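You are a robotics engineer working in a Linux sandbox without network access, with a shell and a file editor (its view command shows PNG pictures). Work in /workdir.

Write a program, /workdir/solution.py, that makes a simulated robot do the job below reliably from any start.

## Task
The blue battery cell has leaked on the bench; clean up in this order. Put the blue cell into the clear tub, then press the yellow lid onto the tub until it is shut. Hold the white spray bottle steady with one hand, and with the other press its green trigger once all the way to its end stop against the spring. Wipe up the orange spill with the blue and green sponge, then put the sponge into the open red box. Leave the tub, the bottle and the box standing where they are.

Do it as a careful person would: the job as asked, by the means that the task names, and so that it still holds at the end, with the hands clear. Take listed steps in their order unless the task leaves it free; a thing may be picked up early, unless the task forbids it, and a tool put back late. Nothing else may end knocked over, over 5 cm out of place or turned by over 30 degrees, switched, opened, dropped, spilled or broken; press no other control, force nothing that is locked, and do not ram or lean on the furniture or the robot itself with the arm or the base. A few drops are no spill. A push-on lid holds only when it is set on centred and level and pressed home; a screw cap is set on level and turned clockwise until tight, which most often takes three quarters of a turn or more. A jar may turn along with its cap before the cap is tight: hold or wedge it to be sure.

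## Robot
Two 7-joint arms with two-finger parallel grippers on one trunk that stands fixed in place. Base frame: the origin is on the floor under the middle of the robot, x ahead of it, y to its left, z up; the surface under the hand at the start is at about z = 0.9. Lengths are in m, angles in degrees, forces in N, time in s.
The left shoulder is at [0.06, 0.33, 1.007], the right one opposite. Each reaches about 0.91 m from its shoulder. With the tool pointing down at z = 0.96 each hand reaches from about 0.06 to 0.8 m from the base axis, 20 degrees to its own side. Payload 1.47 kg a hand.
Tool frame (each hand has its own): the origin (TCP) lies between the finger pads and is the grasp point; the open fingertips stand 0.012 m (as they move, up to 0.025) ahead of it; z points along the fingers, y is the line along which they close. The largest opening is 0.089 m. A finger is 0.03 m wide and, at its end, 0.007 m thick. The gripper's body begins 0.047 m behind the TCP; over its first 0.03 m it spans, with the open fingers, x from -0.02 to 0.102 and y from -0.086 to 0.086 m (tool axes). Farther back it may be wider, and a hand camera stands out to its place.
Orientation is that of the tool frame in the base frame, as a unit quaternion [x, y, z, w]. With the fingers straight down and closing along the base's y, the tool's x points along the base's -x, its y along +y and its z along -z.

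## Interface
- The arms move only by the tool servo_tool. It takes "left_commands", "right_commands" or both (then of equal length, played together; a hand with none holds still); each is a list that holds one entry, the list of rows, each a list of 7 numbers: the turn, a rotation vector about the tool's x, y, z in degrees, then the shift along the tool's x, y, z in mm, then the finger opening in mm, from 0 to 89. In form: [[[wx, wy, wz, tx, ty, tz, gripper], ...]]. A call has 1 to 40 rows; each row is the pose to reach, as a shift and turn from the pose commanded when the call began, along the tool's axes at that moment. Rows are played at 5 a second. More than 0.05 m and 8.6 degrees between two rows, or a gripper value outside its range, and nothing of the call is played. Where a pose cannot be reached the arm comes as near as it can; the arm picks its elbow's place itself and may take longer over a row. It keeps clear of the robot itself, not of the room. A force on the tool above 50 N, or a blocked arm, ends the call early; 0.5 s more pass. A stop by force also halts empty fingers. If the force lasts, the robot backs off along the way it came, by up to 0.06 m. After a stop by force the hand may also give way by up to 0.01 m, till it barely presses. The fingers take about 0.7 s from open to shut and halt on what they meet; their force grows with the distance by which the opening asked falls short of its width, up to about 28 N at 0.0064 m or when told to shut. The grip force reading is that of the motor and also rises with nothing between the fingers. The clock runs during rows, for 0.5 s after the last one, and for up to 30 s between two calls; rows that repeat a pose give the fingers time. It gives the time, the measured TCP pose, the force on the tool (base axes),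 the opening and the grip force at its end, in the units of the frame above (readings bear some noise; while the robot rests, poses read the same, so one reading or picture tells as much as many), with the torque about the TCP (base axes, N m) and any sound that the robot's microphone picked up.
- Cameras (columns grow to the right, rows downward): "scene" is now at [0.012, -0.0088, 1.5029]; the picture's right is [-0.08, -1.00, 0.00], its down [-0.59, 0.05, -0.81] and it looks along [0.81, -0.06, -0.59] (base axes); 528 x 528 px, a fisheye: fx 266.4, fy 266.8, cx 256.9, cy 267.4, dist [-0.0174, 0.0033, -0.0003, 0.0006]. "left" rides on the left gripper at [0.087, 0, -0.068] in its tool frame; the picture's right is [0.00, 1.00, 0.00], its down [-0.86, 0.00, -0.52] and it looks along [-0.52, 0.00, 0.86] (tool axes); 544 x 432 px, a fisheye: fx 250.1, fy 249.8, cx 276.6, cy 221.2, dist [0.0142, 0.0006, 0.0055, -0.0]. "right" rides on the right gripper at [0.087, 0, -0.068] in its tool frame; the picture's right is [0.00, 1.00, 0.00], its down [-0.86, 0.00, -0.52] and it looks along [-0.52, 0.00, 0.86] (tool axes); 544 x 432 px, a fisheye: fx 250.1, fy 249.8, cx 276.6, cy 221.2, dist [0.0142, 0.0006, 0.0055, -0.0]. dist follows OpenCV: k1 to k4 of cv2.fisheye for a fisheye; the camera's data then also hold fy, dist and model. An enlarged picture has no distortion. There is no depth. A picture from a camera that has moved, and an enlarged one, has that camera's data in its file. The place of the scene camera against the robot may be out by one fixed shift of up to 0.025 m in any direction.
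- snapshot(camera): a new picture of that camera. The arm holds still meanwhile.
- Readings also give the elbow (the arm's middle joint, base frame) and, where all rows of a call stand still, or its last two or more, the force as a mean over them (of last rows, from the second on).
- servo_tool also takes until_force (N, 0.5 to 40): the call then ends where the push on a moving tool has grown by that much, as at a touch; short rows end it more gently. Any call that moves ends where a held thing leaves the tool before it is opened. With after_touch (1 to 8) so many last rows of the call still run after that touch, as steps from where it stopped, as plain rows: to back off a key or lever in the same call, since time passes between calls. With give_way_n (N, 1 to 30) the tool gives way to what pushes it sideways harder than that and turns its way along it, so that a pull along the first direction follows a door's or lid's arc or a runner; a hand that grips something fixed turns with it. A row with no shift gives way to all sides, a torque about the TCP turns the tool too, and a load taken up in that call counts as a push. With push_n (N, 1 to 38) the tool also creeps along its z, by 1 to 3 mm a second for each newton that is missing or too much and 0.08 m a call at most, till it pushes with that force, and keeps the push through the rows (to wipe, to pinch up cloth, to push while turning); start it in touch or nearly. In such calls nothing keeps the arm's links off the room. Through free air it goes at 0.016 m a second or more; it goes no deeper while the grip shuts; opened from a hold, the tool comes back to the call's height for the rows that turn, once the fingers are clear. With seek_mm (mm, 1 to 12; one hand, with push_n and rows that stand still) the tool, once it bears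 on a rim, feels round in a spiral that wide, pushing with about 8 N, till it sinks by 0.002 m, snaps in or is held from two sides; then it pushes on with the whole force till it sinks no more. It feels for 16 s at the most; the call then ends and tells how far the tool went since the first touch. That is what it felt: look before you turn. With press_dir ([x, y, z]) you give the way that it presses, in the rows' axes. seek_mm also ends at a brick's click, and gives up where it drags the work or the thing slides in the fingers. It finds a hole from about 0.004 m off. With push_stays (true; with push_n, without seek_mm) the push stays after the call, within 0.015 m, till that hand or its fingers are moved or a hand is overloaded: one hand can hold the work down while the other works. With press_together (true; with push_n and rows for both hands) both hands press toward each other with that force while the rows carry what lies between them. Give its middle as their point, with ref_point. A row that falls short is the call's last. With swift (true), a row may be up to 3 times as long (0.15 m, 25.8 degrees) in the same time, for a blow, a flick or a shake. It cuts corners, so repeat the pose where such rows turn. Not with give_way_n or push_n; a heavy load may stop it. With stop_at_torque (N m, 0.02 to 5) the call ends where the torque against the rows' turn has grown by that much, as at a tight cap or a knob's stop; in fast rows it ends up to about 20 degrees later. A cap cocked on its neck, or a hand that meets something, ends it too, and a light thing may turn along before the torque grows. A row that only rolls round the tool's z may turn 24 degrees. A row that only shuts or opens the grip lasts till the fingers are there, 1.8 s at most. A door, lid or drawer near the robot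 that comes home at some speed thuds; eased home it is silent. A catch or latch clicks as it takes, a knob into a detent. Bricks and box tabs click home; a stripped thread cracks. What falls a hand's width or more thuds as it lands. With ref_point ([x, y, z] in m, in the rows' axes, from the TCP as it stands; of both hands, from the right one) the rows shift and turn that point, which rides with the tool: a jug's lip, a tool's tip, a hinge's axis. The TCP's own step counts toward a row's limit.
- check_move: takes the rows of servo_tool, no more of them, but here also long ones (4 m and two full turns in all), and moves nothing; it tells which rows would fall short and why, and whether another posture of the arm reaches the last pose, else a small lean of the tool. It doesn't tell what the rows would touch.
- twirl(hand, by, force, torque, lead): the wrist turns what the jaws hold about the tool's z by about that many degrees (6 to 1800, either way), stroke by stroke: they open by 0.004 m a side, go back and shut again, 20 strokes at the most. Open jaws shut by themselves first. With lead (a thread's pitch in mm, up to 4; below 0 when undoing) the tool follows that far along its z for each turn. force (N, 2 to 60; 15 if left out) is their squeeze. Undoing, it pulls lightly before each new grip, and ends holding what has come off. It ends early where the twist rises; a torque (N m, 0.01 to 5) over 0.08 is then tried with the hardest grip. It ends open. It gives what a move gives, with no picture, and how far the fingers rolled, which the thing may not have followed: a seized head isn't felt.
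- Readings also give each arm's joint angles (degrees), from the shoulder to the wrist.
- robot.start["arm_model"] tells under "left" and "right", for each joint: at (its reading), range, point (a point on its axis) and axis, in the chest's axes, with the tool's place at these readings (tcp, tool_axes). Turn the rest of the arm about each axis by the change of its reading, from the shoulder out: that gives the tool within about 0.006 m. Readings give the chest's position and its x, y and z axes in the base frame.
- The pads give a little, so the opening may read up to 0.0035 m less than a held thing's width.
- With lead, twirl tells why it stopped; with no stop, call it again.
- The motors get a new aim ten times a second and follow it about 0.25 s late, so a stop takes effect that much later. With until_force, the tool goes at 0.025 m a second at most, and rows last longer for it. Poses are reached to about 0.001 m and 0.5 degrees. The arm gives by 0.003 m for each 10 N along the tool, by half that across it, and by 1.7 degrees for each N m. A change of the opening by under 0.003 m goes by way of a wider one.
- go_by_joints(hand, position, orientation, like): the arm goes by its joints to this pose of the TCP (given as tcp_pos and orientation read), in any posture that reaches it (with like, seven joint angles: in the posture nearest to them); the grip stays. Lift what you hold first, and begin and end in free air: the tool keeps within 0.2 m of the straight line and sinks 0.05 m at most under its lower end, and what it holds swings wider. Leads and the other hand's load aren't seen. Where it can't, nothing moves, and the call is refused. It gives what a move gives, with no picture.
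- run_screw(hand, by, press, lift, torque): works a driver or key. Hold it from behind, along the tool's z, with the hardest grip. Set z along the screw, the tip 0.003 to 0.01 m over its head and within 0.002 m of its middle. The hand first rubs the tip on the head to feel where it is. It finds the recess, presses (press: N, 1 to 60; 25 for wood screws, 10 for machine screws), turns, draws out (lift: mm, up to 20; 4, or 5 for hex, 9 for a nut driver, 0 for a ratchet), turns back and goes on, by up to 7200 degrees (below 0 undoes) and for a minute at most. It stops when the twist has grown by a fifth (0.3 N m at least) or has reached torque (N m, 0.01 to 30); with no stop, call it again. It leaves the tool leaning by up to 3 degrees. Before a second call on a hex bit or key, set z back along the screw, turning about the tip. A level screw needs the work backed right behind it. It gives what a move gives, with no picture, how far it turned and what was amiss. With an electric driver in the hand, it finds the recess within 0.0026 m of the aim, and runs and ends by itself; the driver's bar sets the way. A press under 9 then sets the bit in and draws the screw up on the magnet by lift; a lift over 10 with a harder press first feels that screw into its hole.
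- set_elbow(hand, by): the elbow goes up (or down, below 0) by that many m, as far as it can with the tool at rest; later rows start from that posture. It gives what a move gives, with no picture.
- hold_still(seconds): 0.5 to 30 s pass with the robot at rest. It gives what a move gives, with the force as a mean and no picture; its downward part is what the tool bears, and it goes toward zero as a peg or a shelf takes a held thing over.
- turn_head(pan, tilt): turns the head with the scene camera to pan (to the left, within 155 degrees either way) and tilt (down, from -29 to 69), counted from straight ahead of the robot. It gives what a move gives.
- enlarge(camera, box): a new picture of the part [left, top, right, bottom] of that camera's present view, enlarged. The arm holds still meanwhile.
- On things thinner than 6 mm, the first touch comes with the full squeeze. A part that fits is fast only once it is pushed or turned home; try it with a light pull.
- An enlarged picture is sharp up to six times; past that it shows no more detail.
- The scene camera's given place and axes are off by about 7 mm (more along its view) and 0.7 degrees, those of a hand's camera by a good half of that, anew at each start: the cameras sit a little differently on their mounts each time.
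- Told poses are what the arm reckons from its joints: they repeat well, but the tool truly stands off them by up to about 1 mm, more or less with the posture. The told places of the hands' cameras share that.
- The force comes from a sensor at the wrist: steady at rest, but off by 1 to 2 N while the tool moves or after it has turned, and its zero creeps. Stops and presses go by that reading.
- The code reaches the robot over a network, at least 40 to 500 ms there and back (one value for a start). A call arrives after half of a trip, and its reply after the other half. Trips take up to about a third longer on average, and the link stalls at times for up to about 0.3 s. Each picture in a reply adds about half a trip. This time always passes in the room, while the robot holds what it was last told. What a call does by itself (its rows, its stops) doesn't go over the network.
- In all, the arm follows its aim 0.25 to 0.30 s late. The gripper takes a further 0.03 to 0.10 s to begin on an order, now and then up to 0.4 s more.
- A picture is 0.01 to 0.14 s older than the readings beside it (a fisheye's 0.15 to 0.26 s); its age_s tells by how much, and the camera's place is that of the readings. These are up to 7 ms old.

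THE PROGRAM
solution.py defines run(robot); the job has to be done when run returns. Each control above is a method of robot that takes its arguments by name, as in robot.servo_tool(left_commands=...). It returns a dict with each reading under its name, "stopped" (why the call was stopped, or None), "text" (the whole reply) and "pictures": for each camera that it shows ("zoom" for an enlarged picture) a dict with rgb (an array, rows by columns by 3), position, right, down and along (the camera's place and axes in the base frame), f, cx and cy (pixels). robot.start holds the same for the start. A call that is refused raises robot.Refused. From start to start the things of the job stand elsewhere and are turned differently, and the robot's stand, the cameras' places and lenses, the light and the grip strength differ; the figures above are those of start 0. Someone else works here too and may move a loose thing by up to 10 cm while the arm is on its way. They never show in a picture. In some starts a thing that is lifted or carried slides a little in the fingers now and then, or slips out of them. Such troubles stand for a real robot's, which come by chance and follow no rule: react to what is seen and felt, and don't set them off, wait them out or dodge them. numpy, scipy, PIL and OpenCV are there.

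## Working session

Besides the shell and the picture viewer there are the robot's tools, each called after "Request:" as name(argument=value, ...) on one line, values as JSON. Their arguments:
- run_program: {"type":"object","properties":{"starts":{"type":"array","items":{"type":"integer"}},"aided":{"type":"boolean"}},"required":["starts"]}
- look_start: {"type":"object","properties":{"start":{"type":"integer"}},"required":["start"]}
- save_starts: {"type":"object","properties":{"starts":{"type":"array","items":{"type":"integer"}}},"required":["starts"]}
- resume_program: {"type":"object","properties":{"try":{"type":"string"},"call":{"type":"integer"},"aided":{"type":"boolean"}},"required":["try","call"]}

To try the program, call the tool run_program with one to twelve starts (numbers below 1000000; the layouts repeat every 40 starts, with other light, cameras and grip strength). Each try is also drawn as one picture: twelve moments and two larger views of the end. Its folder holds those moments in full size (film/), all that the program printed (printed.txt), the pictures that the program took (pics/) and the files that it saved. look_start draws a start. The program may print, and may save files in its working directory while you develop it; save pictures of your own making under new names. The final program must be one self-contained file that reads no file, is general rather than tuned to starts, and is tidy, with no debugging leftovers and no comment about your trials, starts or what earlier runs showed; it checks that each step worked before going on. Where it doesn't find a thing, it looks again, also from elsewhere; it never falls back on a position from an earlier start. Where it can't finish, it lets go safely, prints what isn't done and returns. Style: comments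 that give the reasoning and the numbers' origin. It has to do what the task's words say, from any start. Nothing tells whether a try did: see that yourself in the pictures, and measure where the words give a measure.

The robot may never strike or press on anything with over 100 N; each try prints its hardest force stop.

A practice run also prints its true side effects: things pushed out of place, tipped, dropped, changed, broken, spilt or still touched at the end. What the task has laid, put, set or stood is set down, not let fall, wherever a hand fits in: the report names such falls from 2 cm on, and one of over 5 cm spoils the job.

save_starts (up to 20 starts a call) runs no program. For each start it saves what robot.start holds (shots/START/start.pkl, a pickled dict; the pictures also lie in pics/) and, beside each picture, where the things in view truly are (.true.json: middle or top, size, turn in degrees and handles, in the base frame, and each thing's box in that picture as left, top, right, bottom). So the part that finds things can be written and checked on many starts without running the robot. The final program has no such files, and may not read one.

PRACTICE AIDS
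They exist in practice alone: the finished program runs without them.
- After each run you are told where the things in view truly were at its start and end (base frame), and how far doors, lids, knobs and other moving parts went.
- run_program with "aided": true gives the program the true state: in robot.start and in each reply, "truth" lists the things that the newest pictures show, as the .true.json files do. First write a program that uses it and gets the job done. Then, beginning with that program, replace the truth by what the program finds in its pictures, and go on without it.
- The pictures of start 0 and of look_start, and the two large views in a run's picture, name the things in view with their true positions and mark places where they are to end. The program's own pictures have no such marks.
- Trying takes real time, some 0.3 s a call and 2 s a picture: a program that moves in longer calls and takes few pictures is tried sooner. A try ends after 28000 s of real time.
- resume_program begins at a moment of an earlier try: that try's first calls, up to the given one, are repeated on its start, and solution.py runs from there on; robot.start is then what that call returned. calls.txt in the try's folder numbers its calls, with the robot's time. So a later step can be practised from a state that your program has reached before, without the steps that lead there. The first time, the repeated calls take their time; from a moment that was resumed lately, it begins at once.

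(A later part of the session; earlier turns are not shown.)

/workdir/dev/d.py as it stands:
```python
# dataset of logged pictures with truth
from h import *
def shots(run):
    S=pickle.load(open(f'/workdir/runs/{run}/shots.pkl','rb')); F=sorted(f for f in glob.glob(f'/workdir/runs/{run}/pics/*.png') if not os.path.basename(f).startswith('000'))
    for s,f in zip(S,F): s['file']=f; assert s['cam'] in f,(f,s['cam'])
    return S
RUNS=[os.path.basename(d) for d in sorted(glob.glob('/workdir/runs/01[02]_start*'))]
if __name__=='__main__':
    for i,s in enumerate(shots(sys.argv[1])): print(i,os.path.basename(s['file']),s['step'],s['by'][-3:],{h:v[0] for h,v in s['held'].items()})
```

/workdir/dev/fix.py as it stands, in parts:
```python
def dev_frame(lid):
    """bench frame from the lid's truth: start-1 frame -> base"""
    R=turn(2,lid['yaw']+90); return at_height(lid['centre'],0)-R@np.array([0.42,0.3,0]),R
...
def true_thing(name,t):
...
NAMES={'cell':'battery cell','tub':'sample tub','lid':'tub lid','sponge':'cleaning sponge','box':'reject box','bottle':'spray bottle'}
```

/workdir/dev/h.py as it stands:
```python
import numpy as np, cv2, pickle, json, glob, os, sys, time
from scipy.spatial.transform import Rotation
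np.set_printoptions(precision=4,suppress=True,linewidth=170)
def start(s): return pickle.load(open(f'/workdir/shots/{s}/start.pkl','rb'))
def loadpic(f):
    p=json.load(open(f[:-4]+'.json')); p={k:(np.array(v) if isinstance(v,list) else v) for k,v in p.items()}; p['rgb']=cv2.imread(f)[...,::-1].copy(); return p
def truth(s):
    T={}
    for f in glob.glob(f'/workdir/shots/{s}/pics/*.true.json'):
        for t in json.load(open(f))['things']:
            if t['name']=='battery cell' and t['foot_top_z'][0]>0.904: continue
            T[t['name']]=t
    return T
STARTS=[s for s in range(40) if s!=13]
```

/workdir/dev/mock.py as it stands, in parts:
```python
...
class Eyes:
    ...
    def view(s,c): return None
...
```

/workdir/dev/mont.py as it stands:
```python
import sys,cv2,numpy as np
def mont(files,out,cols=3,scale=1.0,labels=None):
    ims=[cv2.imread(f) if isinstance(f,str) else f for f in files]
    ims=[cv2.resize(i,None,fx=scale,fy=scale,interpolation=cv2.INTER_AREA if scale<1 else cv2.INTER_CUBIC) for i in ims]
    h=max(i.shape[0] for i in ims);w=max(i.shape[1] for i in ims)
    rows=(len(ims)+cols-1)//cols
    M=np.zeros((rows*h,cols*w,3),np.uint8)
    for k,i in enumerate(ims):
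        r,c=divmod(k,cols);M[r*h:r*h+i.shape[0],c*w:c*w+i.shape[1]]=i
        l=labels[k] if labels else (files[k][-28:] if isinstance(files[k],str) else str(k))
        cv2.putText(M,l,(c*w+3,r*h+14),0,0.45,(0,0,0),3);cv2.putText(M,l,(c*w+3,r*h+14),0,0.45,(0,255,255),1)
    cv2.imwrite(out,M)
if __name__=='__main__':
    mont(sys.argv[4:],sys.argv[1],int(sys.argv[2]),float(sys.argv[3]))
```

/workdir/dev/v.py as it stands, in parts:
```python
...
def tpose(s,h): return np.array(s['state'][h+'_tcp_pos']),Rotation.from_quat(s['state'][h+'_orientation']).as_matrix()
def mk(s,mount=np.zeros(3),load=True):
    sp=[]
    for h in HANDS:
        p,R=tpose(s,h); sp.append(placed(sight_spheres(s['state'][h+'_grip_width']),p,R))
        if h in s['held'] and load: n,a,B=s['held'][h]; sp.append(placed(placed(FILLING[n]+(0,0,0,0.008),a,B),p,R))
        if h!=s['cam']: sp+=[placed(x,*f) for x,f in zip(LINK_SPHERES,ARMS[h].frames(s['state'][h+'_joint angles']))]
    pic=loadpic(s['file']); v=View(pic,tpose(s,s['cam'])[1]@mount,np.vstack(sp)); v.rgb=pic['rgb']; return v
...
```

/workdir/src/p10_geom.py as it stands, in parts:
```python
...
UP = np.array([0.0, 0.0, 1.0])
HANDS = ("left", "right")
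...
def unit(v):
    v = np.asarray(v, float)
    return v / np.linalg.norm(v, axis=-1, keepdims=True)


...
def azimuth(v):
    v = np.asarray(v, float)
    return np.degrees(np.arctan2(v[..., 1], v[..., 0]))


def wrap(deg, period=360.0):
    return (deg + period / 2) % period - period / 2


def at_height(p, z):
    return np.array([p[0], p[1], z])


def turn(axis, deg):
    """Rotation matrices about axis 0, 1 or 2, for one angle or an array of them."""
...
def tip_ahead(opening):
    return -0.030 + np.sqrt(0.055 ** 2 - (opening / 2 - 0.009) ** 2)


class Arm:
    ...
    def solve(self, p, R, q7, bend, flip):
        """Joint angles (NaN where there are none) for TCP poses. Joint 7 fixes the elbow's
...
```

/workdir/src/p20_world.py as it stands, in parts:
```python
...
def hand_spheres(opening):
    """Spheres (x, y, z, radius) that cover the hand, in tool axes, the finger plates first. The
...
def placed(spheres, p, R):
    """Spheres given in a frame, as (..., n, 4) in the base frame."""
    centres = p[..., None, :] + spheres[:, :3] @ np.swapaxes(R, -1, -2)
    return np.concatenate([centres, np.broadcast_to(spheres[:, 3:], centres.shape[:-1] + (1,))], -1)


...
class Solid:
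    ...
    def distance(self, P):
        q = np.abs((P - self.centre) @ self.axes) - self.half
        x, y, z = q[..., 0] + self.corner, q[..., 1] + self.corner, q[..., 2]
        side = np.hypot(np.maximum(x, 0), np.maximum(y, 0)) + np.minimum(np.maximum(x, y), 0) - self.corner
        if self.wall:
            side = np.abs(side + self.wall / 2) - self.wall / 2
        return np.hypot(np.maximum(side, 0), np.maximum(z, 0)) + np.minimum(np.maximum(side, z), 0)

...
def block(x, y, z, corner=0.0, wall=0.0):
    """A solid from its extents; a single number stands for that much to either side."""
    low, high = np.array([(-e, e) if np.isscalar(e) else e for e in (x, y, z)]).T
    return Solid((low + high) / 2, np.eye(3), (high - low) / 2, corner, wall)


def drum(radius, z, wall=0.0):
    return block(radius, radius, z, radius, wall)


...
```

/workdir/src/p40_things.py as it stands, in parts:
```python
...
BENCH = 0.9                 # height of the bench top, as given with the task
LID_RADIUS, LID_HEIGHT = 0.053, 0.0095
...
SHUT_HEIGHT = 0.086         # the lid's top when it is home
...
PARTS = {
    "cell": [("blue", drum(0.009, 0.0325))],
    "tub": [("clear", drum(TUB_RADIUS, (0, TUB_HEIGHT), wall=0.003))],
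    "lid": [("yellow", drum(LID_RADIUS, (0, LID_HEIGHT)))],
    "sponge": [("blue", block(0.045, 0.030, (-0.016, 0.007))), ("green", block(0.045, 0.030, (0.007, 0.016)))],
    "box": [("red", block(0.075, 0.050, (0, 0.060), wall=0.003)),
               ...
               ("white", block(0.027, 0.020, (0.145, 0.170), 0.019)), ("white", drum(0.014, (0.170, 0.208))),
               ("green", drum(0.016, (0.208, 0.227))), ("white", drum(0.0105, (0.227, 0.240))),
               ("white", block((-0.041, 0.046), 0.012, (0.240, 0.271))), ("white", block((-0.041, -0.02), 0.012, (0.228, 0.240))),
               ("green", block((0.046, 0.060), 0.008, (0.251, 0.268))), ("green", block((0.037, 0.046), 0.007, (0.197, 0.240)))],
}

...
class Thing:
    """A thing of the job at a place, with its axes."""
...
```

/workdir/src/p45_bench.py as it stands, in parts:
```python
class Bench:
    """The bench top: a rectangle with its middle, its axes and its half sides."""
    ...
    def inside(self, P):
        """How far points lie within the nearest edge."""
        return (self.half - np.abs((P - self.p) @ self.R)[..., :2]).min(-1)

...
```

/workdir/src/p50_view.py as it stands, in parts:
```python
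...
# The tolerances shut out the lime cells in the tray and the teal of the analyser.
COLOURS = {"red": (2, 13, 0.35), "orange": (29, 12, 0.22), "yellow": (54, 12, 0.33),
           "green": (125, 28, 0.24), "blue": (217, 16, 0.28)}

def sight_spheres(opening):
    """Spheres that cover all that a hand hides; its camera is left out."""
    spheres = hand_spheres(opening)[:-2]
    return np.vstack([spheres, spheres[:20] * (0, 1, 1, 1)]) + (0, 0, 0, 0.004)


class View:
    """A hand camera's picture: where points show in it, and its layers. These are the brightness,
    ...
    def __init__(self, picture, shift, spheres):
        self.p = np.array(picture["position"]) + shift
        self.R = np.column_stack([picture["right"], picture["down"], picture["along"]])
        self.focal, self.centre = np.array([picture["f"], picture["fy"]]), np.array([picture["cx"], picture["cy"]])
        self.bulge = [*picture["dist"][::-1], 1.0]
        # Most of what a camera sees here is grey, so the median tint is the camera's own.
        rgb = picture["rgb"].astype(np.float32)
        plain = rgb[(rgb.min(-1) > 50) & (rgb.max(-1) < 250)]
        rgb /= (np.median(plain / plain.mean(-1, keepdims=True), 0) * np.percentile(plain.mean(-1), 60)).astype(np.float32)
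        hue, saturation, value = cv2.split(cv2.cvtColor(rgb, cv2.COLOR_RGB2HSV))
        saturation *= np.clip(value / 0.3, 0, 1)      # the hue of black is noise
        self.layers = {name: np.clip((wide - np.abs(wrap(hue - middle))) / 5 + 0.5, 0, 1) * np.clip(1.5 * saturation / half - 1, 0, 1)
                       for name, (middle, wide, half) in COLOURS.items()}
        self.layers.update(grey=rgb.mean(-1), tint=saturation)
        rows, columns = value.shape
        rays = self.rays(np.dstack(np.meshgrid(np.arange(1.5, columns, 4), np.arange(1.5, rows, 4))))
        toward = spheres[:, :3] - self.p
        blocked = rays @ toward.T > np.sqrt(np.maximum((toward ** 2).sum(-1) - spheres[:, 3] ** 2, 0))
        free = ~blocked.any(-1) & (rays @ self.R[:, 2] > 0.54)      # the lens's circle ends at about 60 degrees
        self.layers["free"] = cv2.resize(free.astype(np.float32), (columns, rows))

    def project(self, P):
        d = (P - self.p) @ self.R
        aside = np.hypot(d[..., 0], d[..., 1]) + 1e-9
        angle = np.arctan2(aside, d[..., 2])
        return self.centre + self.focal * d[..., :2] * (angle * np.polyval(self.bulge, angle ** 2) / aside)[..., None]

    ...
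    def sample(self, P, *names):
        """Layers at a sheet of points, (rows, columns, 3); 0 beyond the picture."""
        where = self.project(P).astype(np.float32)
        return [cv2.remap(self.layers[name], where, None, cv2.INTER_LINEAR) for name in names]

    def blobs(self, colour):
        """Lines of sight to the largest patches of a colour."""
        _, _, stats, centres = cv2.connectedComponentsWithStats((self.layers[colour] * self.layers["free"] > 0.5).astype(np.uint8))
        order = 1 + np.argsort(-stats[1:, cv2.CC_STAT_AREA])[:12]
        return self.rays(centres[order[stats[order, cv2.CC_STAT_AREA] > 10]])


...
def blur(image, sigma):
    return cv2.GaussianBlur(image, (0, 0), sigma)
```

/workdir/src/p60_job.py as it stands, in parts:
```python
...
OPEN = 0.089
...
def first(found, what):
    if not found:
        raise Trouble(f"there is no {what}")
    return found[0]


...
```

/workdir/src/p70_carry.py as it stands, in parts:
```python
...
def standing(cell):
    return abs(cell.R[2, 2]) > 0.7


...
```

View /tmp/m.png

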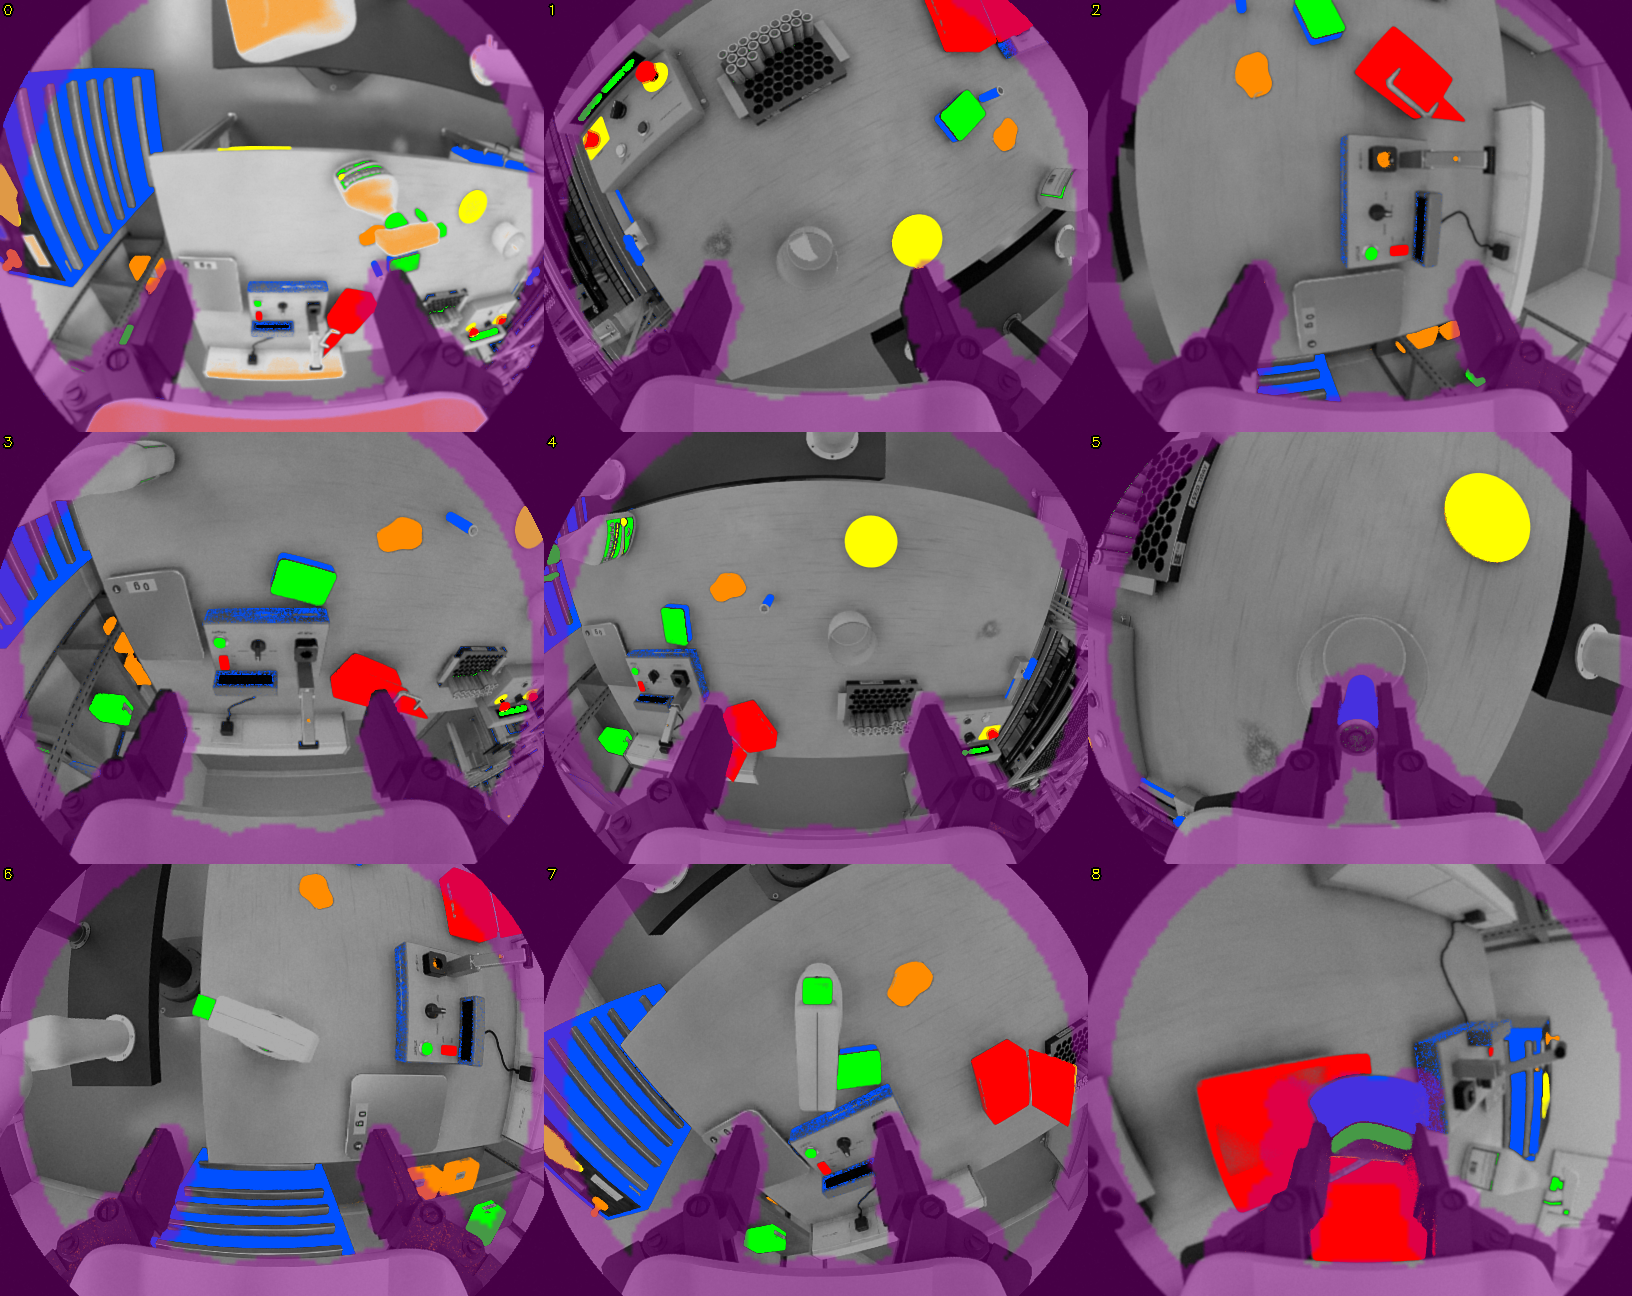

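```bash
cd /workdir/dev && cat > t7.py <<'E'
from v import *
import collections
H=collections.defaultdict(list)
for r in RUNS:
    S=shots(r); o,Rb=dev_frame(S[0]['truth']['tub lid'])
    for s in S[:8]:
        if s['cam']=='scene' or s['held']: continue
        v=mk(s); rgb=v.rgb.astype(np.float32); plain=rgb[(rgb.min(-1)>50)&(rgb.max(-1)<250)]
        rgb/=(np.median(plain/plain.mean(-1,keepdims=True),0)*np.percentile(plain.mean(-1),60)).astype(np.float32); hsv=cv2.cvtColor(rgb,cv2.COLOR_RGB2HSV)
        T={k:true_thing(k,s['truth'][n]) for k,n in NAMES.items()}
        spots={'lid':(T['lid'].p,54),'cell':(T['cell'].p,215),'spg':(T['sponge'].p+0.016*UP,125),'spb':(T['sponge'].p,220),'box':(T['box'].p+0.05*UP,0),'spill':(at_height(o+Rb@[0.517,0,0],0.9),28),'collar':(T['bottle'].p+0.22*UP,130),'teal':(o+Rb@[0.655,-0.22,0.925],200)}
        for k,(P,h0) in spots.items():
            u,w=v.project(P).round().astype(int); rad=int(250*{'spb':0.05,'cell':0.02}.get(k,0.025)/np.linalg.norm(P-v.p))
            if not(rad<u<544-rad and rad<w<432-rad) or v.layers['free'][w,u]<1: continue
            a=hsv[w-rad:w+rad,u-rad:u+rad].reshape(-1,3); a=a[(np.abs(wrap(a[:,0]-h0))<35)&(a[:,1]>0.25)&(a[:,2]>0.2)]
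            if len(a)>15: H[k].append([h0+np.median(wrap(a[:,0]-h0)),np.percentile(a[:,1],60),np.median(a[:,2])])
for k,a in H.items(): a=np.array(a); print(k,len(a),'H',np.percentile(a[:,0],[0,5,50,95,100]).round(),'S',np.percentile(a[:,1],[0,5,50,95]).round(2),'V',np.percentile(a[:,2],[0,5,50,95]).round(2))
E
python3 t7.py
```

```text
lid 113 H [44. 47. 49. 54. 55.] S [0.33 0.4  0.54 0.68] V [1.09 1.25 1.34 1.45]
cell 120 H [210. 211. 213. 214. 215.] S [0.45 0.53 0.65 0.69] V [0.74 0.8  0.89 1.  ]
spg 94 H [116. 119. 126. 132. 134.] S [0.27 0.3  0.41 0.5 ] V [0.4  0.55 0.65 0.74]
spb 87 H [194. 207. 215. 216. 220.] S [0.26 0.38 0.47 0.53] V [0.24 0.46 0.64 0.77]
box 72 H [1. 1. 3. 5. 6.] S [0.43 0.63 0.77 0.88] V [0.66 0.73 0.9  1.09]
spill 118 H [ 4. 28. 30. 30. 31.] S [0.48 0.52 0.55 0.58] V [0.9  1.04 1.1  1.17]
teal 62 H [199. 200. 201. 203. 204.] S [0.29 0.34 0.45 0.54] V [0.56 0.59 0.68 0.86]
collar 41 H [117. 120. 125. 133. 146.] S [0.3  0.38 0.52 0.61] V [0.47 0.47 0.59 0.78]
```

```bash
cd /workdir && python3 - <<'E'
s=open('src/p50_view.py').read()
s=s.replace('''COLOURS = {"red": (2, 13, 0.35), "orange": (29, 12, 0.22), "yellow": (54, 12, 0.33),
           "green": (125, 28, 0.24), "blue": (217, 16, 0.28)}''','''COLOURS = {"red": (2, 13, 0.35), "orange": (28, 10, 0.24), "yellow": (52, 13, 0.25),
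           "green": (128, 26, 0.20), "blue": (218, 12, 0.24)}''')
s=s.replace('''        saturation *= np.clip(value / 0.3, 0, 1)      # the hue of black is noise
''','''        # The hue of black is noise, and that of overexposed white is the tint's opposite.
        saturation *= np.clip(value / 0.3, 0, 1) * np.clip((250 - picture["rgb"].min(-1).astype(np.float32)) / 40, 0, 1)
''')
s=s.replace("> 0.54)      # the lens's circle ends at about 60 degrees","> 0.5)      # the lens's circle ends at 62 degrees")
s=s.replace("(0, 0, 0, 0.004)","(0, 0, 0, 0.006)")
open('src/p50_view.py','w').write(s)
s=open('src/p40_things.py').read()
s=s.replace('''"cell": [("blue", drum(0.009, 0.0325))],''','''"cell": [("blue", drum(0.009, 0.032))] + [("metal", drum(0.009, (z - 0.0003, z + 0.0003))) for z in (-0.0323, 0.0323)],''')
s=s.replace('''[("blue", block(0.045, 0.030, (-0.016, 0.007))), ("green", block(0.045, 0.030, (0.007, 0.016)))]''','''[("blue", block(0.047, 0.032, (-0.016, 0.007), 0.008)), ("green", block(0.047, 0.032, (0.007, 0.016), 0.008))]''')
open('src/p40_things.py','w').write(s)
E
cat > src/p52_find.py <<'E'

# ---------------------------------------------------------------- finding the coloured things

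PATCH = 112                         # side of the small pictures in which things are fitted
ON_BENCH, ANY_WAY = [0, 1, 5], [0, 1, 2, 3, 4, 5]     # what may vary: shifts along x, y, z, turns about them


def coloured(thing):
    """The middle of the thing's coloured parts and the radius that they fill."""
    points = np.vstack([solid.outline() for colour, solid in thing.parts() if colour in COLOURS])
    middle = (points.min(0) + points.max(0)) / 2
    return middle, np.linalg.norm(points - middle, axis=1).max()


class Patch:
    """The surroundings of a thing in one view, as a pinhole camera aimed at it would show them."""

    def __init__(self, view, thing):
        middle, radius = coloured(thing)
        self.p, ahead = view.p, unit(middle - view.p)
        right = unit(np.cross(view.R[:, 1], ahead))
        self.R = np.column_stack([right, np.cross(ahead, right), ahead])
        spread = np.tan(np.arcsin(min(0.85, (1.15 * radius + 0.02) / np.linalg.norm(middle - view.p))))
        self.focal = PATCH / 2 / spread
        self.detail = view.focal[0] / self.focal      # true pixels per pixel of the patch
        ticks = (np.arange(PATCH) - PATCH / 2) / self.focal
        self.colours = sorted({colour for colour, _ in PARTS[thing.name] if colour in COLOURS})
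        self.free, *layers = view.sample(view.p + np.dstack([*np.meshgrid(ticks, ticks), np.ones((PATCH, PATCH))]) @ self.R.T,
                                         "free", *self.colours)
        self.seen = np.array(layers) * self.free

    def paint(self, parts):
        """What the layers would be, given the parts' colours, solids and outlines; far parts are painted first."""
        canvas = np.zeros((2 * PATCH, 2 * PATCH), np.uint8)
        for colour, _, outline in sorted(parts, key=lambda part: -part[1].distance(self.p)):
            d = (outline - self.p) @ self.R
            corners = 2 * (d[:, :2] / np.maximum(d[:, 2:], 0.02) * self.focal + PATCH / 2) + 0.5
            cv2.fillConvexPoly(canvas, cv2.convexHull((16 * corners).round().astype(np.int32)),
                               self.colours.index(colour) + 1 if colour in self.colours else 0, shift=4)
        return self.free * [cv2.resize((canvas == i + 1).astype(np.float32), (PATCH, PATCH)) for i in range(len(self.colours))]


def painted(thing, patches):
    parts = [(colour, solid, solid.outline()) for colour, solid in thing.parts()]
    return [patch.paint(parts) for patch in patches]


def match(thing, views):
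    """How well the thing, so placed, agrees with the views, from 0 to 1: the overlap of its colours
    with those seen in and closely round it. A thing that hardly shows gets little."""
    patches = [Patch(view, thing) for view in views]
    both = either = 0.0
    for patch, drawn in zip(patches, painted(thing, patches)):
        near = blur(drawn.max(0), 3) > 0.05
        both += patch.detail * np.minimum(drawn, patch.seen).sum()
        either += patch.detail * (np.maximum(drawn, patch.seen) * near).sum()
    return both / (either + 20)


def fit(thing, views, freedom, blurs=(5, 3, 2, 1, 1), axes=np.eye(3)):
    """Moves the thing, within its freedom along and about the axes, till it looks as in the views:
    Gauss-Newton steps on ever less blurred pictures. What the views leave open stays as it was."""
    patches = [patch for patch in (Patch(view, thing) for view in views) if patch.free.any()]
    size = coloured(thing)[1]

    def moved(by):
        step = np.zeros(6)
        step[freedom] = by
        return Thing(thing.name, thing.p + axes @ step[:3], Rotation.from_rotvec(axes @ step[3:] / size).as_matrix() @ thing.R)

    for sigma in blurs if patches else ():
        nudge = 0.012 * size * (1 + sigma)
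        drawn, *nudged = (painted(moved(by), patches) for by in np.vstack([np.zeros(len(freedom)), nudge * np.eye(len(freedom))]))
        normal, pull = 20 / size ** 2 * np.eye(len(freedom)), 0.0
        for i, patch in enumerate(patches):
            for c, seen in enumerate(patch.seen):
                # Blurred once more, the same colour beside the thing counts only as far as the blur reaches.
                slopes = np.array([blur(other[i][c] - drawn[i][c], sigma).ravel() for other in nudged]) / nudge
                miss = blur(seen - drawn[i][c], sigma).ravel() + 0.0
                normal, pull = normal + patch.detail * slopes @ slopes.T, pull + patch.detail * slopes @ miss
        thing = moved(np.clip(np.linalg.solve(normal, pull), -0.3 * size, 0.3 * size))
    return thing


def resting(name):
    """The ways a thing can lie: the height of its origin over the bench, and its axes."""
    def turns(R, period):
        return turn(2, np.arange(0, period, 30)) @ R

    ways = {"lid": [(0, [np.eye(3)]), (SHUT_HEIGHT - LID_HEIGHT, [np.eye(3)])],
            "cell": [(0.0325, [np.eye(3)]), (0.009, turns(turn(1, 90), 180))],
            "sponge": [(0.016, turns(np.eye(3), 180)), (0.016, turns(turn(0, 180), 180)),
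                       (0.033, turns(turn(0, 90), 360)), (0.048, turns(turn(1, 90), 360))]}
    return [(z, R) for z, axes in ways.get(name, [(0, turns(np.eye(3), 360))]) for R in axes]


def freedom_of(thing):
    return [0, 1] if thing.name == "lid" or thing.name == "cell" and standing(thing) else ON_BENCH


def search(name, views, allowed):
    """Tries every way of lying on every patch of the thing's colour at an allowed place; gives
    the best fit and its match."""
    colour = {"cell": "blue", "lid": "yellow", "box": "red"}.get(name, "green")
    rays = [(view.p, ray) for view in views for ray in view.blobs(colour) if ray[2] < -0.1]
    guesses = {}
    for way, (z, R) in enumerate(resting(name)):
        offset = coloured(Thing(name, z * UP, R))[0]
        for p, ray in rays:
            thing = Thing(name, p + ray * (BENCH + offset[2] - p[2]) / ray[2] - offset + z * UP, R)
            if allowed(thing.p):
                guesses.setdefault((way, *(thing.p[:2] / 0.02).round()), thing)
    likely = sorted(guesses.values(), key=lambda thing: -match(thing, views))[:6]
    fits = [fit(fit(thing, views, freedom_of(thing), (7, 5, 3)), views, freedom_of(thing)) for thing in likely]
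    return max(((thing, match(thing, views)) for thing in fits), key=lambda found: found[1], default=(None, 0.0))
E
cat > dev/t8.py <<'E'
from v import *
def err(t,T):
    e=(t.p-T.p)*1000; a=wrap(azimuth(t.R[:,0])-azimuth(T.R[:,0]),180 if t.name=='sponge' else 360)
    return f"{e[0]:3.0f},{e[1]:3.0f}"+(f" z{e[2]:.0f}" if abs(e[2])>3 else '')+(f" {a:4.0f}d" if t.name in('sponge','box','bottle') else '')
if __name__=='__main__':
  for r in sys.argv[1:] or RUNS:
    S=shots(r); V=[mk(s) for s in S[:5] if s['cam']!='scene']; o,Rb=dev_frame(S[0]['truth']['tub lid']); B=Bench(o+Rb@np.array([0.7,0.15,0]),azimuth(Rb[:,0]),(0.4,0.7)); out=[]
    for k in ('cell','lid','sponge','box','bottle'):
        t0=time.time(); t,q=search(k,V,lambda p:B.inside(p)>0); T=true_thing(k,S[0]['truth'][NAMES[k]])
        out.append(f"{k} {err(t,T)} q{q:.2f} {time.time()-t0:.0f}s" if t else k+' none')
    print(r[-7:],' | '.join(out),flush=True)
E
cd dev; python3 t8.py 012_start1 012_start12 012_start4 010_start7
```

```text
_start1 cell   3,  1 q0.76 1s | lid   2,  1 q0.93 0s | sponge   3, -1    1d q0.79 3s | box   4, -0    2d q0.85 1s | bottle   0,  2    1d q0.57 2s
start12 cell   2,  1 q0.72 1s | lid   1,  0 q0.93 0s | sponge   2,  1   -1d q0.78 4s | box   3,  1    1d q0.89 1s | bottle 365,-171 -111d q0.47 2s
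_start4 cell 261,718 z-23 q0.42 1s | lid   1, -2 q0.91 0s | sponge   1, -0    3d q0.74 2s | box   4,  0    1d q0.84 1s | bottle  87,375   17d q0.35 1s
_start7 cell   1,  1 q0.76 1s | lid   0,  1 q0.93 0s | sponge   0,  1    0d q0.84 5s | box   2,  1   -0d q0.87 1s | bottle  14,-15  -23d q0.49 2s
```

```bash
cd /workdir && ls src dev | tr '\n' ' '
cd dev && cat > t9.py <<'E'
from v import *
def show(v,t,sc=2.5):
    P=Patch(v,t); ticks=(np.arange(PATCH*sc)-PATCH*sc/2)/P.focal/sc; n=len(ticks)
    w=v.project(v.p+np.dstack([*np.meshgrid(ticks,ticks),np.ones((n,n))])@P.R.T).astype(np.float32); im=cv2.remap(v.rgb[...,::-1].copy(),w,None,cv2.INTER_CUBIC)
    for d in painted(t,[P])[0]:
        cs,_=cv2.findContours((cv2.resize(d,(n,n))>0.5).astype(np.uint8),cv2.RETR_LIST,cv2.CHAIN_APPROX_NONE); cv2.drawContours(im,cs,-1,(255,0,255),1)
    return im
if __name__=='__main__':
    ims=[];L=[]
    for r in RUNS:
        for i,s in enumerate(shots(r)):
            if s['cam']=='scene' or not(s['by'][-1]=='push_trigger' or i==1) or len(ims)>=24: continue
            if s['truth']['spray bottle'].get('x') or (s['by'][-1]=='push_trigger' and s is not [x for x in shots(r) if x['by'][-1]=='push_trigger'][0] and s['n']!=[x for x in shots(r) if x['by'][-1]=='push_trigger'][0]['n']): continue
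            v=mk(s); T=true_thing('bottle',s['truth'][NAMES['bottle']])
            if Patch(v,T).free.mean()<0.6: continue
            t=fit(T,[v],ON_BENCH); ims.append(show(v,t)); L.append(f"{r[-4:]} {i} q{match(t,[v]):.2f} {np.round((t.p-T.p)[:2]*1000)} {wrap(azimuth(t.R[:,0])-azimuth(T.R[:,0])):.0f}")
    mont(ims,'/tmp/m.png',6,1.0,L)
E
python3 t9.py
```

```text
dev: a.txt ab.sh aid.py b.txt d.py e1.py e2.py e3.py e4.py e5.py fix.py g1.py h.py k0.py k1.py lib0.py m.png m2.png mock.py mont.py o1.py o2.py out.sh rp.py spills.pkl spills.py t.py t3.py t5.py t6.py t7.py t8.py tab.py tail.py trig.py v.py xb.sh xlib.py  src: p00_head.py p10_geom.py p20_world.py p30_rig.py p40_things.py p45_bench.py p50_view.py p52_find.py p60_job.py p70_carry.py p72_lid.py p74_spray.py p76_wipe.py p90_main.py 
```

View /tmp/m.png

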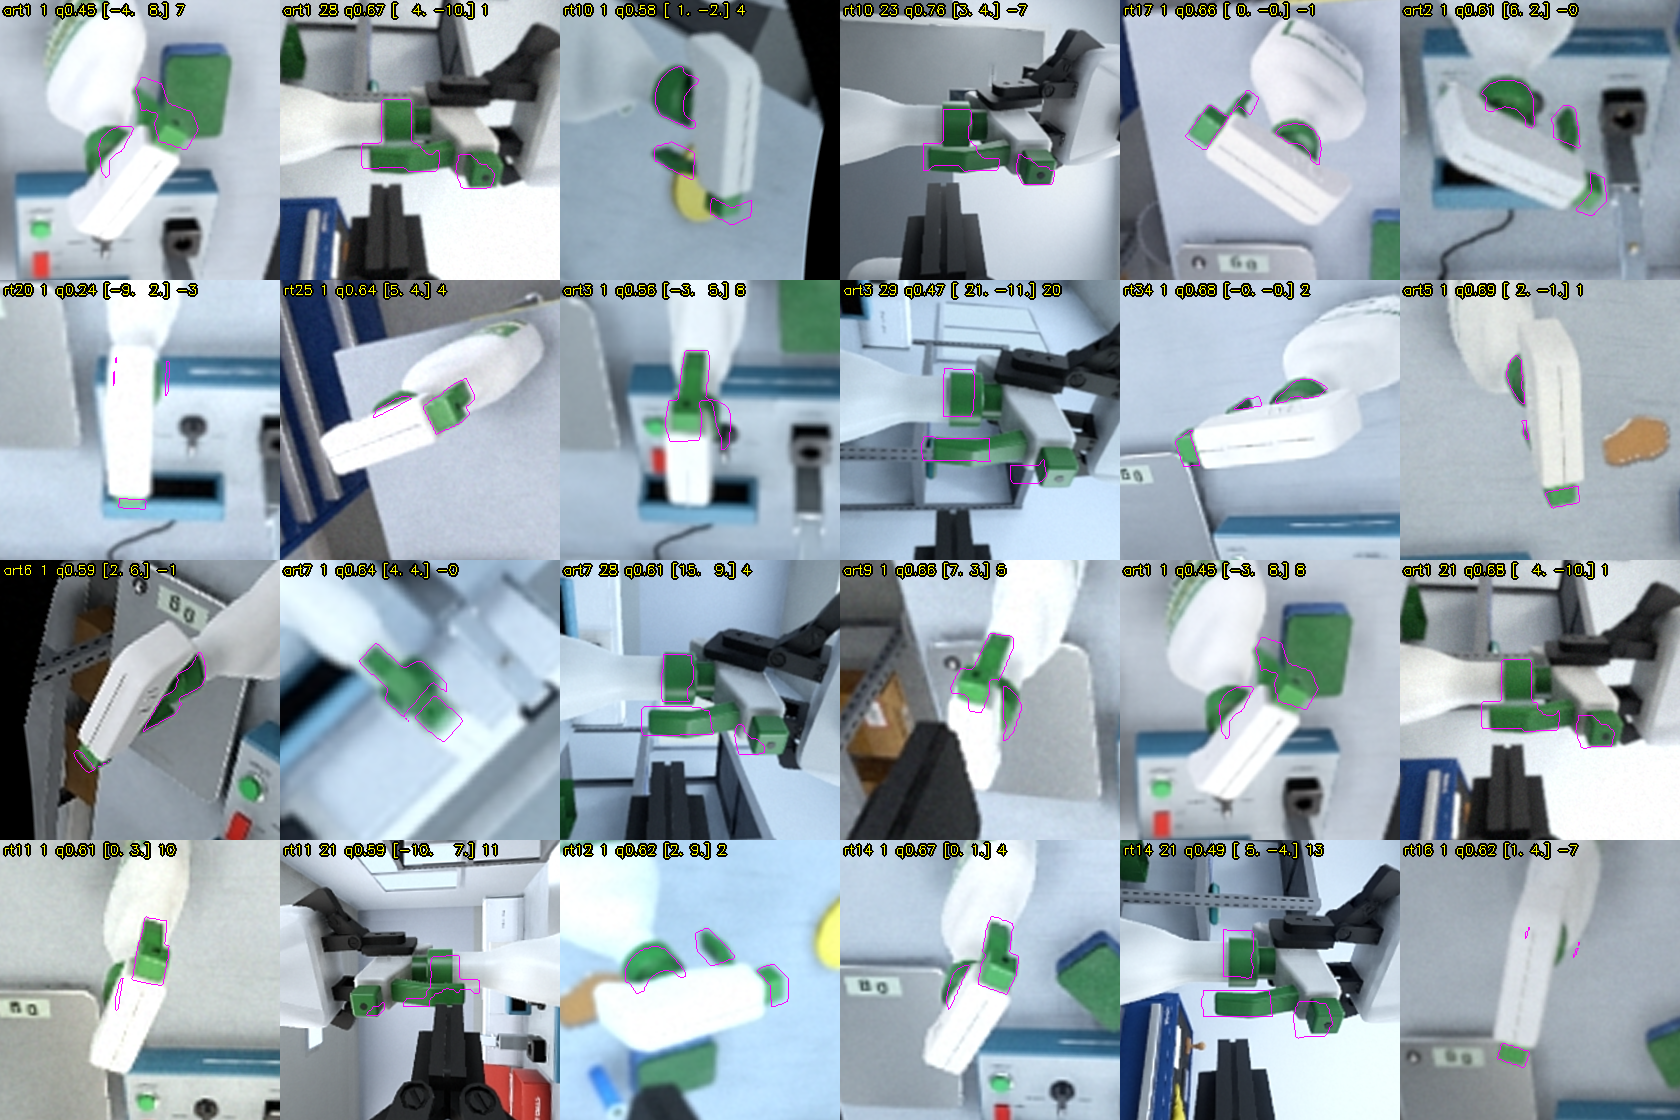

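```bash
cd /workdir/dev && python3 - <<'E'
from v import *
ims=[]
for r in ('012_start12','012_start4'):
    S=shots(r); s=S[6] if r=='012_start12' else S[3]; v=mk(s); p,R=tpose(s,s['cam']); o=s['state'][s['cam']+'_grip_width']; tip=tip_ahead(o)
    im=(np.clip((v.rgb[...,::-1]/255.)**0.55,0,1)*255).astype(np.uint8); sc=4
    big=cv2.resize(im,None,fx=sc,fy=sc,interpolation=cv2.INTER_CUBIC)
    for sg in (1,-1):
        for P in block(0.015,sorted((sg*o/2,sg*(o/2+0.007))),(tip-0.036,tip)).outline():
            u=(v.project(p+R@P)+0.5)*sc; cv2.circle(big,tuple(u.round().astype(int)),2,(0,0,255),-1)
    ims+=[big[250*sc:390*sc,110*sc:210*sc],big[250*sc:390*sc,345*sc:445*sc]]
mont(ims,'/tmp/m.png',4,1.0)
E
```

```text
(no output)
```

View /tmp/m.png

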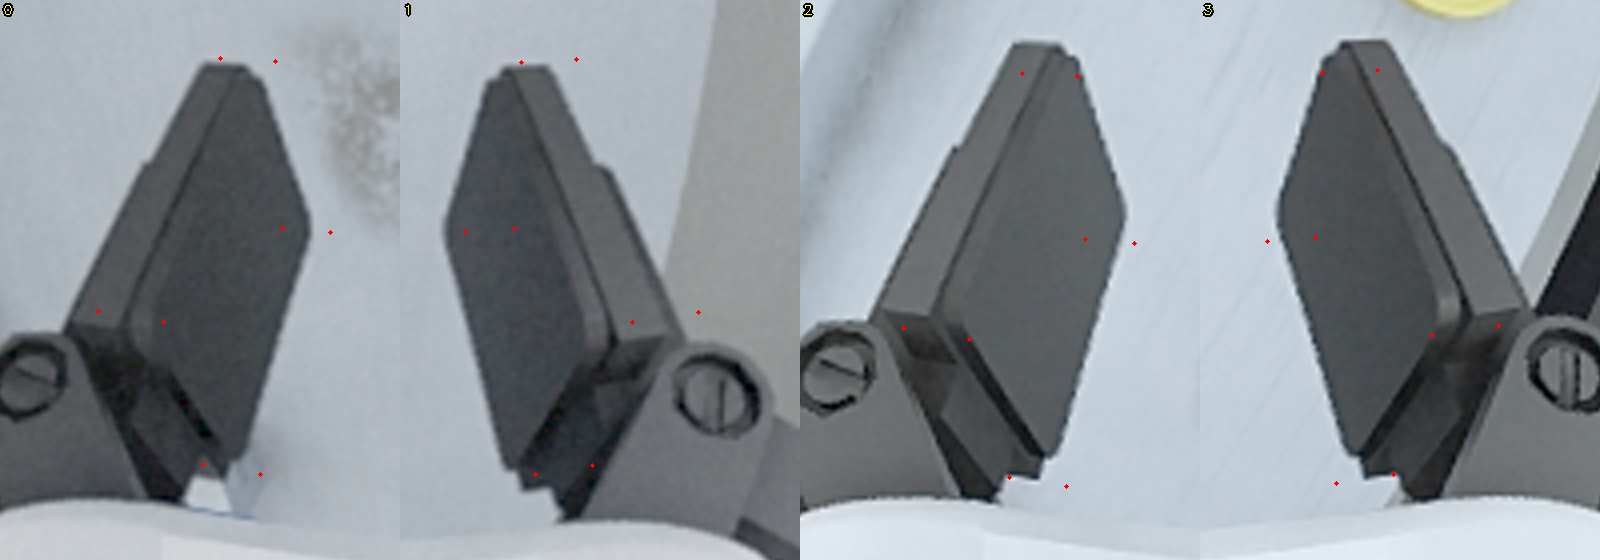

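```bash
cd /workdir && python3 - <<'E'
s=open('src/p40_things.py').read()
s=s.replace('''("green", drum(0.016, (0.208, 0.227))), ("white", drum(0.0105, (0.227, 0.240))),''','''("green", drum(0.016, (0.208, 0.228))), ("green", drum(0.0105, (0.228, 0.240))),''')
s=s.replace('''("green", block((0.037, 0.046), 0.007, (0.197, 0.240)))],
''','''("green", block((0.037, 0.046), 0.007, (0.197, 0.245)))],
    "fingers": [("black", block(0.015, (y, y + 0.008), (-0.024, 0.012))) for y in (-0.0525, 0.0445)],      # open, in tool axes
''')
open('src/p40_things.py','w').write(s)
s=open('src/p52_find.py').read()
s=s.replace("if colour in COLOURS","if colour in SHOWN")
s=s.replace('''ON_BENCH, ANY_WAY =''','''SHOWN = {*COLOURS, "black"}         # the other parts only hide what is behind them
ON_BENCH, ANY_WAY =''')
open('src/p52_find.py','w').write(s)
E
cd dev; cat > cal.py <<'E'
from v import *
def calib(S,h):
    ss=[s for s in S[:6] if s['cam']==h]; p,R=tpose(ss[-1],h)
    v=View(loadpic(ss[-1]['file']),0,placed(hand_spheres(OPEN)[12:-2]+(0,0,0,0.008),p,R)); v.rgb=loadpic(ss[-1]['file'])['rgb']
    g=np.max([mk(s).layers['grey'] for s in ss],0); v.layers['black']=np.clip((0.8-g)/0.4,0,1)
    t=fit(Thing('fingers',p,R),[v],[0,1,2],(3,2,1,1,1)); return R.T@(p-t.p),match(t,[v]),v,t
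if __name__=='__main__':
  import collections; E=collections.defaultdict(list); C={}
  for r in RUNS:
    S=shots(r); C[r]={h:calib(S,h)[:2] for h in HANDS}; print(r,*[f"{(m*1000).round(1)} q{q:.2f}" for m,q in C[r].values()])
    for s in S:
        if s['cam']=='scene' or s['by'][-1]!='face' and s['by'][-1]!='approach': continue
        k={'shut_the_tub':'lid','wipe':'sponge'}.get(s['step'])
        if not k or s['held']: continue
        T=true_thing(k,s['truth'][NAMES[k]])
        for j,m in enumerate((np.zeros(3),C[r][s['cam']][0])):
            v=mk(s,m)
            if match(T,[v])<0.5 or np.linalg.norm(T.p-v.p)>0.26 or Patch(v,T).free.mean()<0.6: break
            t=fit(T,[v],freedom_of(T)); E[k,j].append(tpose(s,s['cam'])[1].T@(t.p-T.p)*1000)
  for k,e in sorted(E.items()): e=np.array(e); print(k,len(e),'mean',e.mean(0),'sd',e.std(0),'max',np.linalg.norm(e,axis=1).max())
  print(np.mean([m for c in C.values() for m,q in c.values()],0),np.std([m for c in C.values() for m,q in c.values()],0))
  pickle.dump(C,open('cal.pkl','wb'))
E
python3 cal.py
```

```text
010_start1 [ 3.7 -0.6  2.5] q0.88 [-3.  -2.1  2.7] q0.78
010_start10 [-5.   0.  11.9] q0.87 [-5.   5.6  2.7] q0.68
010_start17 [-3.7 -3.3  7.3] q0.86 [-4.5 -0.5  5. ] q0.68
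010_start2 [ 0.5  3.5 -0.5] q0.89 [ 1.7 -2.6  7.3] q0.87
010_start20 [1.5 1.1 2.9] q0.86 [-3.   0.4 -1.9] q0.88
010_start25 [2.2 0.6 5.4] q0.80 [-3.8 -1.1  7.2] q0.61
010_start3 [ 0.3 -3.4  3.3] q0.88 [-0.5  1.5 -3.4] q0.86
010_start34 [-0.6 -2.2 10.2] q0.88 [-1.2 -1.   7. ] q0.85
010_start5 [ 5.8  1.4 -0.9] q0.87 [-2.5  0.8  6.9] q0.89
010_start6 [ 5.8  2.  -2.1] q0.88 [ 2.9  0.8 -6.5] q0.79
010_start7 [-3.9 -0.3  0.1] q0.88 [-0.5 -0.9  2.6] q0.86
010_start9 [-0.8 -1.8  8. ] q0.83 [ 3.3 -2.4  0.5] q0.87
012_start1 [ 3.2 -0.6  3.3] q0.90 [-3.1 -2.8  3.8] q0.76
012_start11 [1.4 3.1 1.9] q0.86 [-1.   3.   3.5] q0.88
012_start12 [ 2.3  3.8 -0.2] q0.81 [-2.1 -3.7  8.4] q0.86
012_start14 [ 0.7 -3.3  3.7] q0.85 [0.3 0.5 2.1] q0.89
012_start16 [-2.6 -3.7 -0.1] q0.87 [1.4 2.3 1.9] q0.89
012_start19 [-5.2  1.   7. ] q0.81 [-6.9 -0.8 10. ] q0.80
012_start2 [ 0.4  3.  -0.7] q0.88 [ 0.2 -2.7  7.6] q0.87
012_start22 [-2.5 -6.1  2.4] q0.86 [1.2 1.6 4.8] q0.87
012_start3 [-0.9 -3.6  2.5] q0.90 [-1.1  1.9 -2.4] q0.86
012_start30 [ 1.1 -0.   6.6] q0.86 [-2.5  3.9  4.8] q0.80
012_start36 [2.  2.  3.5] q0.85 [-3.8  2.9 -0.7] q0.78
012_start4 [-3.3 -0.   0.2] q0.90 [-4.1  1.4  5.2] q0.85
('lid', 0) 131 mean [-0.0839  0.1259  0.0281] sd [2.3749 2.6133 0.6884] max 7.133604980081487
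('lid', 1) 131 mean [ 1.0419 -0.2205  0.2814] sd [1.1993 1.0386 0.3489] max 4.560083571714013
('sponge', 0) 59 mean [-0.2044 -0.23    0.6381] sd [3.1365 2.3106 1.6017] max 10.640578466634977
('sponge', 1) 59 mean [0.0568 0.173  0.4765] sd [1.5094 1.189  0.8157] max 4.35410276844066
[-0.0007 -0.      0.0033] [0.0029 0.0025 0.0038]
```

```bash
cd /workdir/dev; cat > cal2.py <<'E'
from cal import *
from scipy.optimize import minimize
from t9 import show
D=[]
for r in RUNS[3:]:
    S=shots(r)
    for h in HANDS:
        m,q,v,t=calib(S,h)
        if q>0.86: D.append((v,tpose([s for s in S[:6] if s['cam']==h][-1],h),t))
print(len(D))
def setm(x):
    x=np.array(x)/1000
    PARTS['fingers']=[("black", block(x[0], sorted((sg*x[1], sg*x[2])), (x[3], x[4]))) for sg in (1,-1)]
def ev(x,n=99):
    setm(x); M=[];Q=[]
    for v,(p,R),t0 in D[:n]:
        t=fit(t0,[v],[0,1,2],(2,1,1)); M.append(R.T@(p-t.p)*1000); Q.append(match(t,[v]))
    return np.mean(M,0),np.mean(Q)
for x in ([15,44.5,52.5,-24,12],[15,44.5,52.5,-27,12],[15,44.5,53.5,-24,12],[16,44.5,52.5,-24,12],[14,44.5,52.5,-24,12],[15,45,52.5,-24,11],[15,45.5,53.5,-27,11],[15,45.5,54,-27,10],[15,46,54,-27,10]): print(x,*ev(x))
setm([15,44.5,52.5,-24,12]); ims=[]
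for v,_,t in D[:2]:
    im=show(v,t,7); ims+=[im,cv2.cvtColor(cv2.resize((Patch(v,t).seen[0]*155+100*Patch(v,t).free).astype(np.uint8),im.shape[:2]),cv2.COLOR_GRAY2BGR)]
mont([i[200:600] for i in ims],'/tmp/m.png',2,1.0)
E
python3 cal2.py
```

```text
25
[15, 44.5, 52.5, -24, 12] [-0.058  -0.4     2.3824] 0.8775625475098859
[15, 44.5, 52.5, -27, 12] [-0.0706 -0.3768  2.4684] 0.8725757896008902
[15, 44.5, 53.5, -24, 12] [ 0.9219 -0.406   2.0419] 0.8583504310992397
[16, 44.5, 52.5, -24, 12] [ 0.6532 -0.4001  2.4862] 0.8517611968048269
[14, 44.5, 52.5, -24, 12] [-0.6574 -0.4313  2.1261] 0.8910127042981673
[15, 45, 52.5, -24, 11] [ 0.2697 -0.397   0.8002] 0.8879293099024613
[15, 45.5, 53.5, -27, 11] [ 1.5497 -0.4291 -0.1596] 0.8834937189401031
[15, 45.5, 54, -27, 10] [ 1.9785 -0.3965 -1.3497] 0.8789805999946856
[15, 46, 54, -27, 10] [ 2.3093 -0.3987 -2.1388] 0.8905658920472361
```

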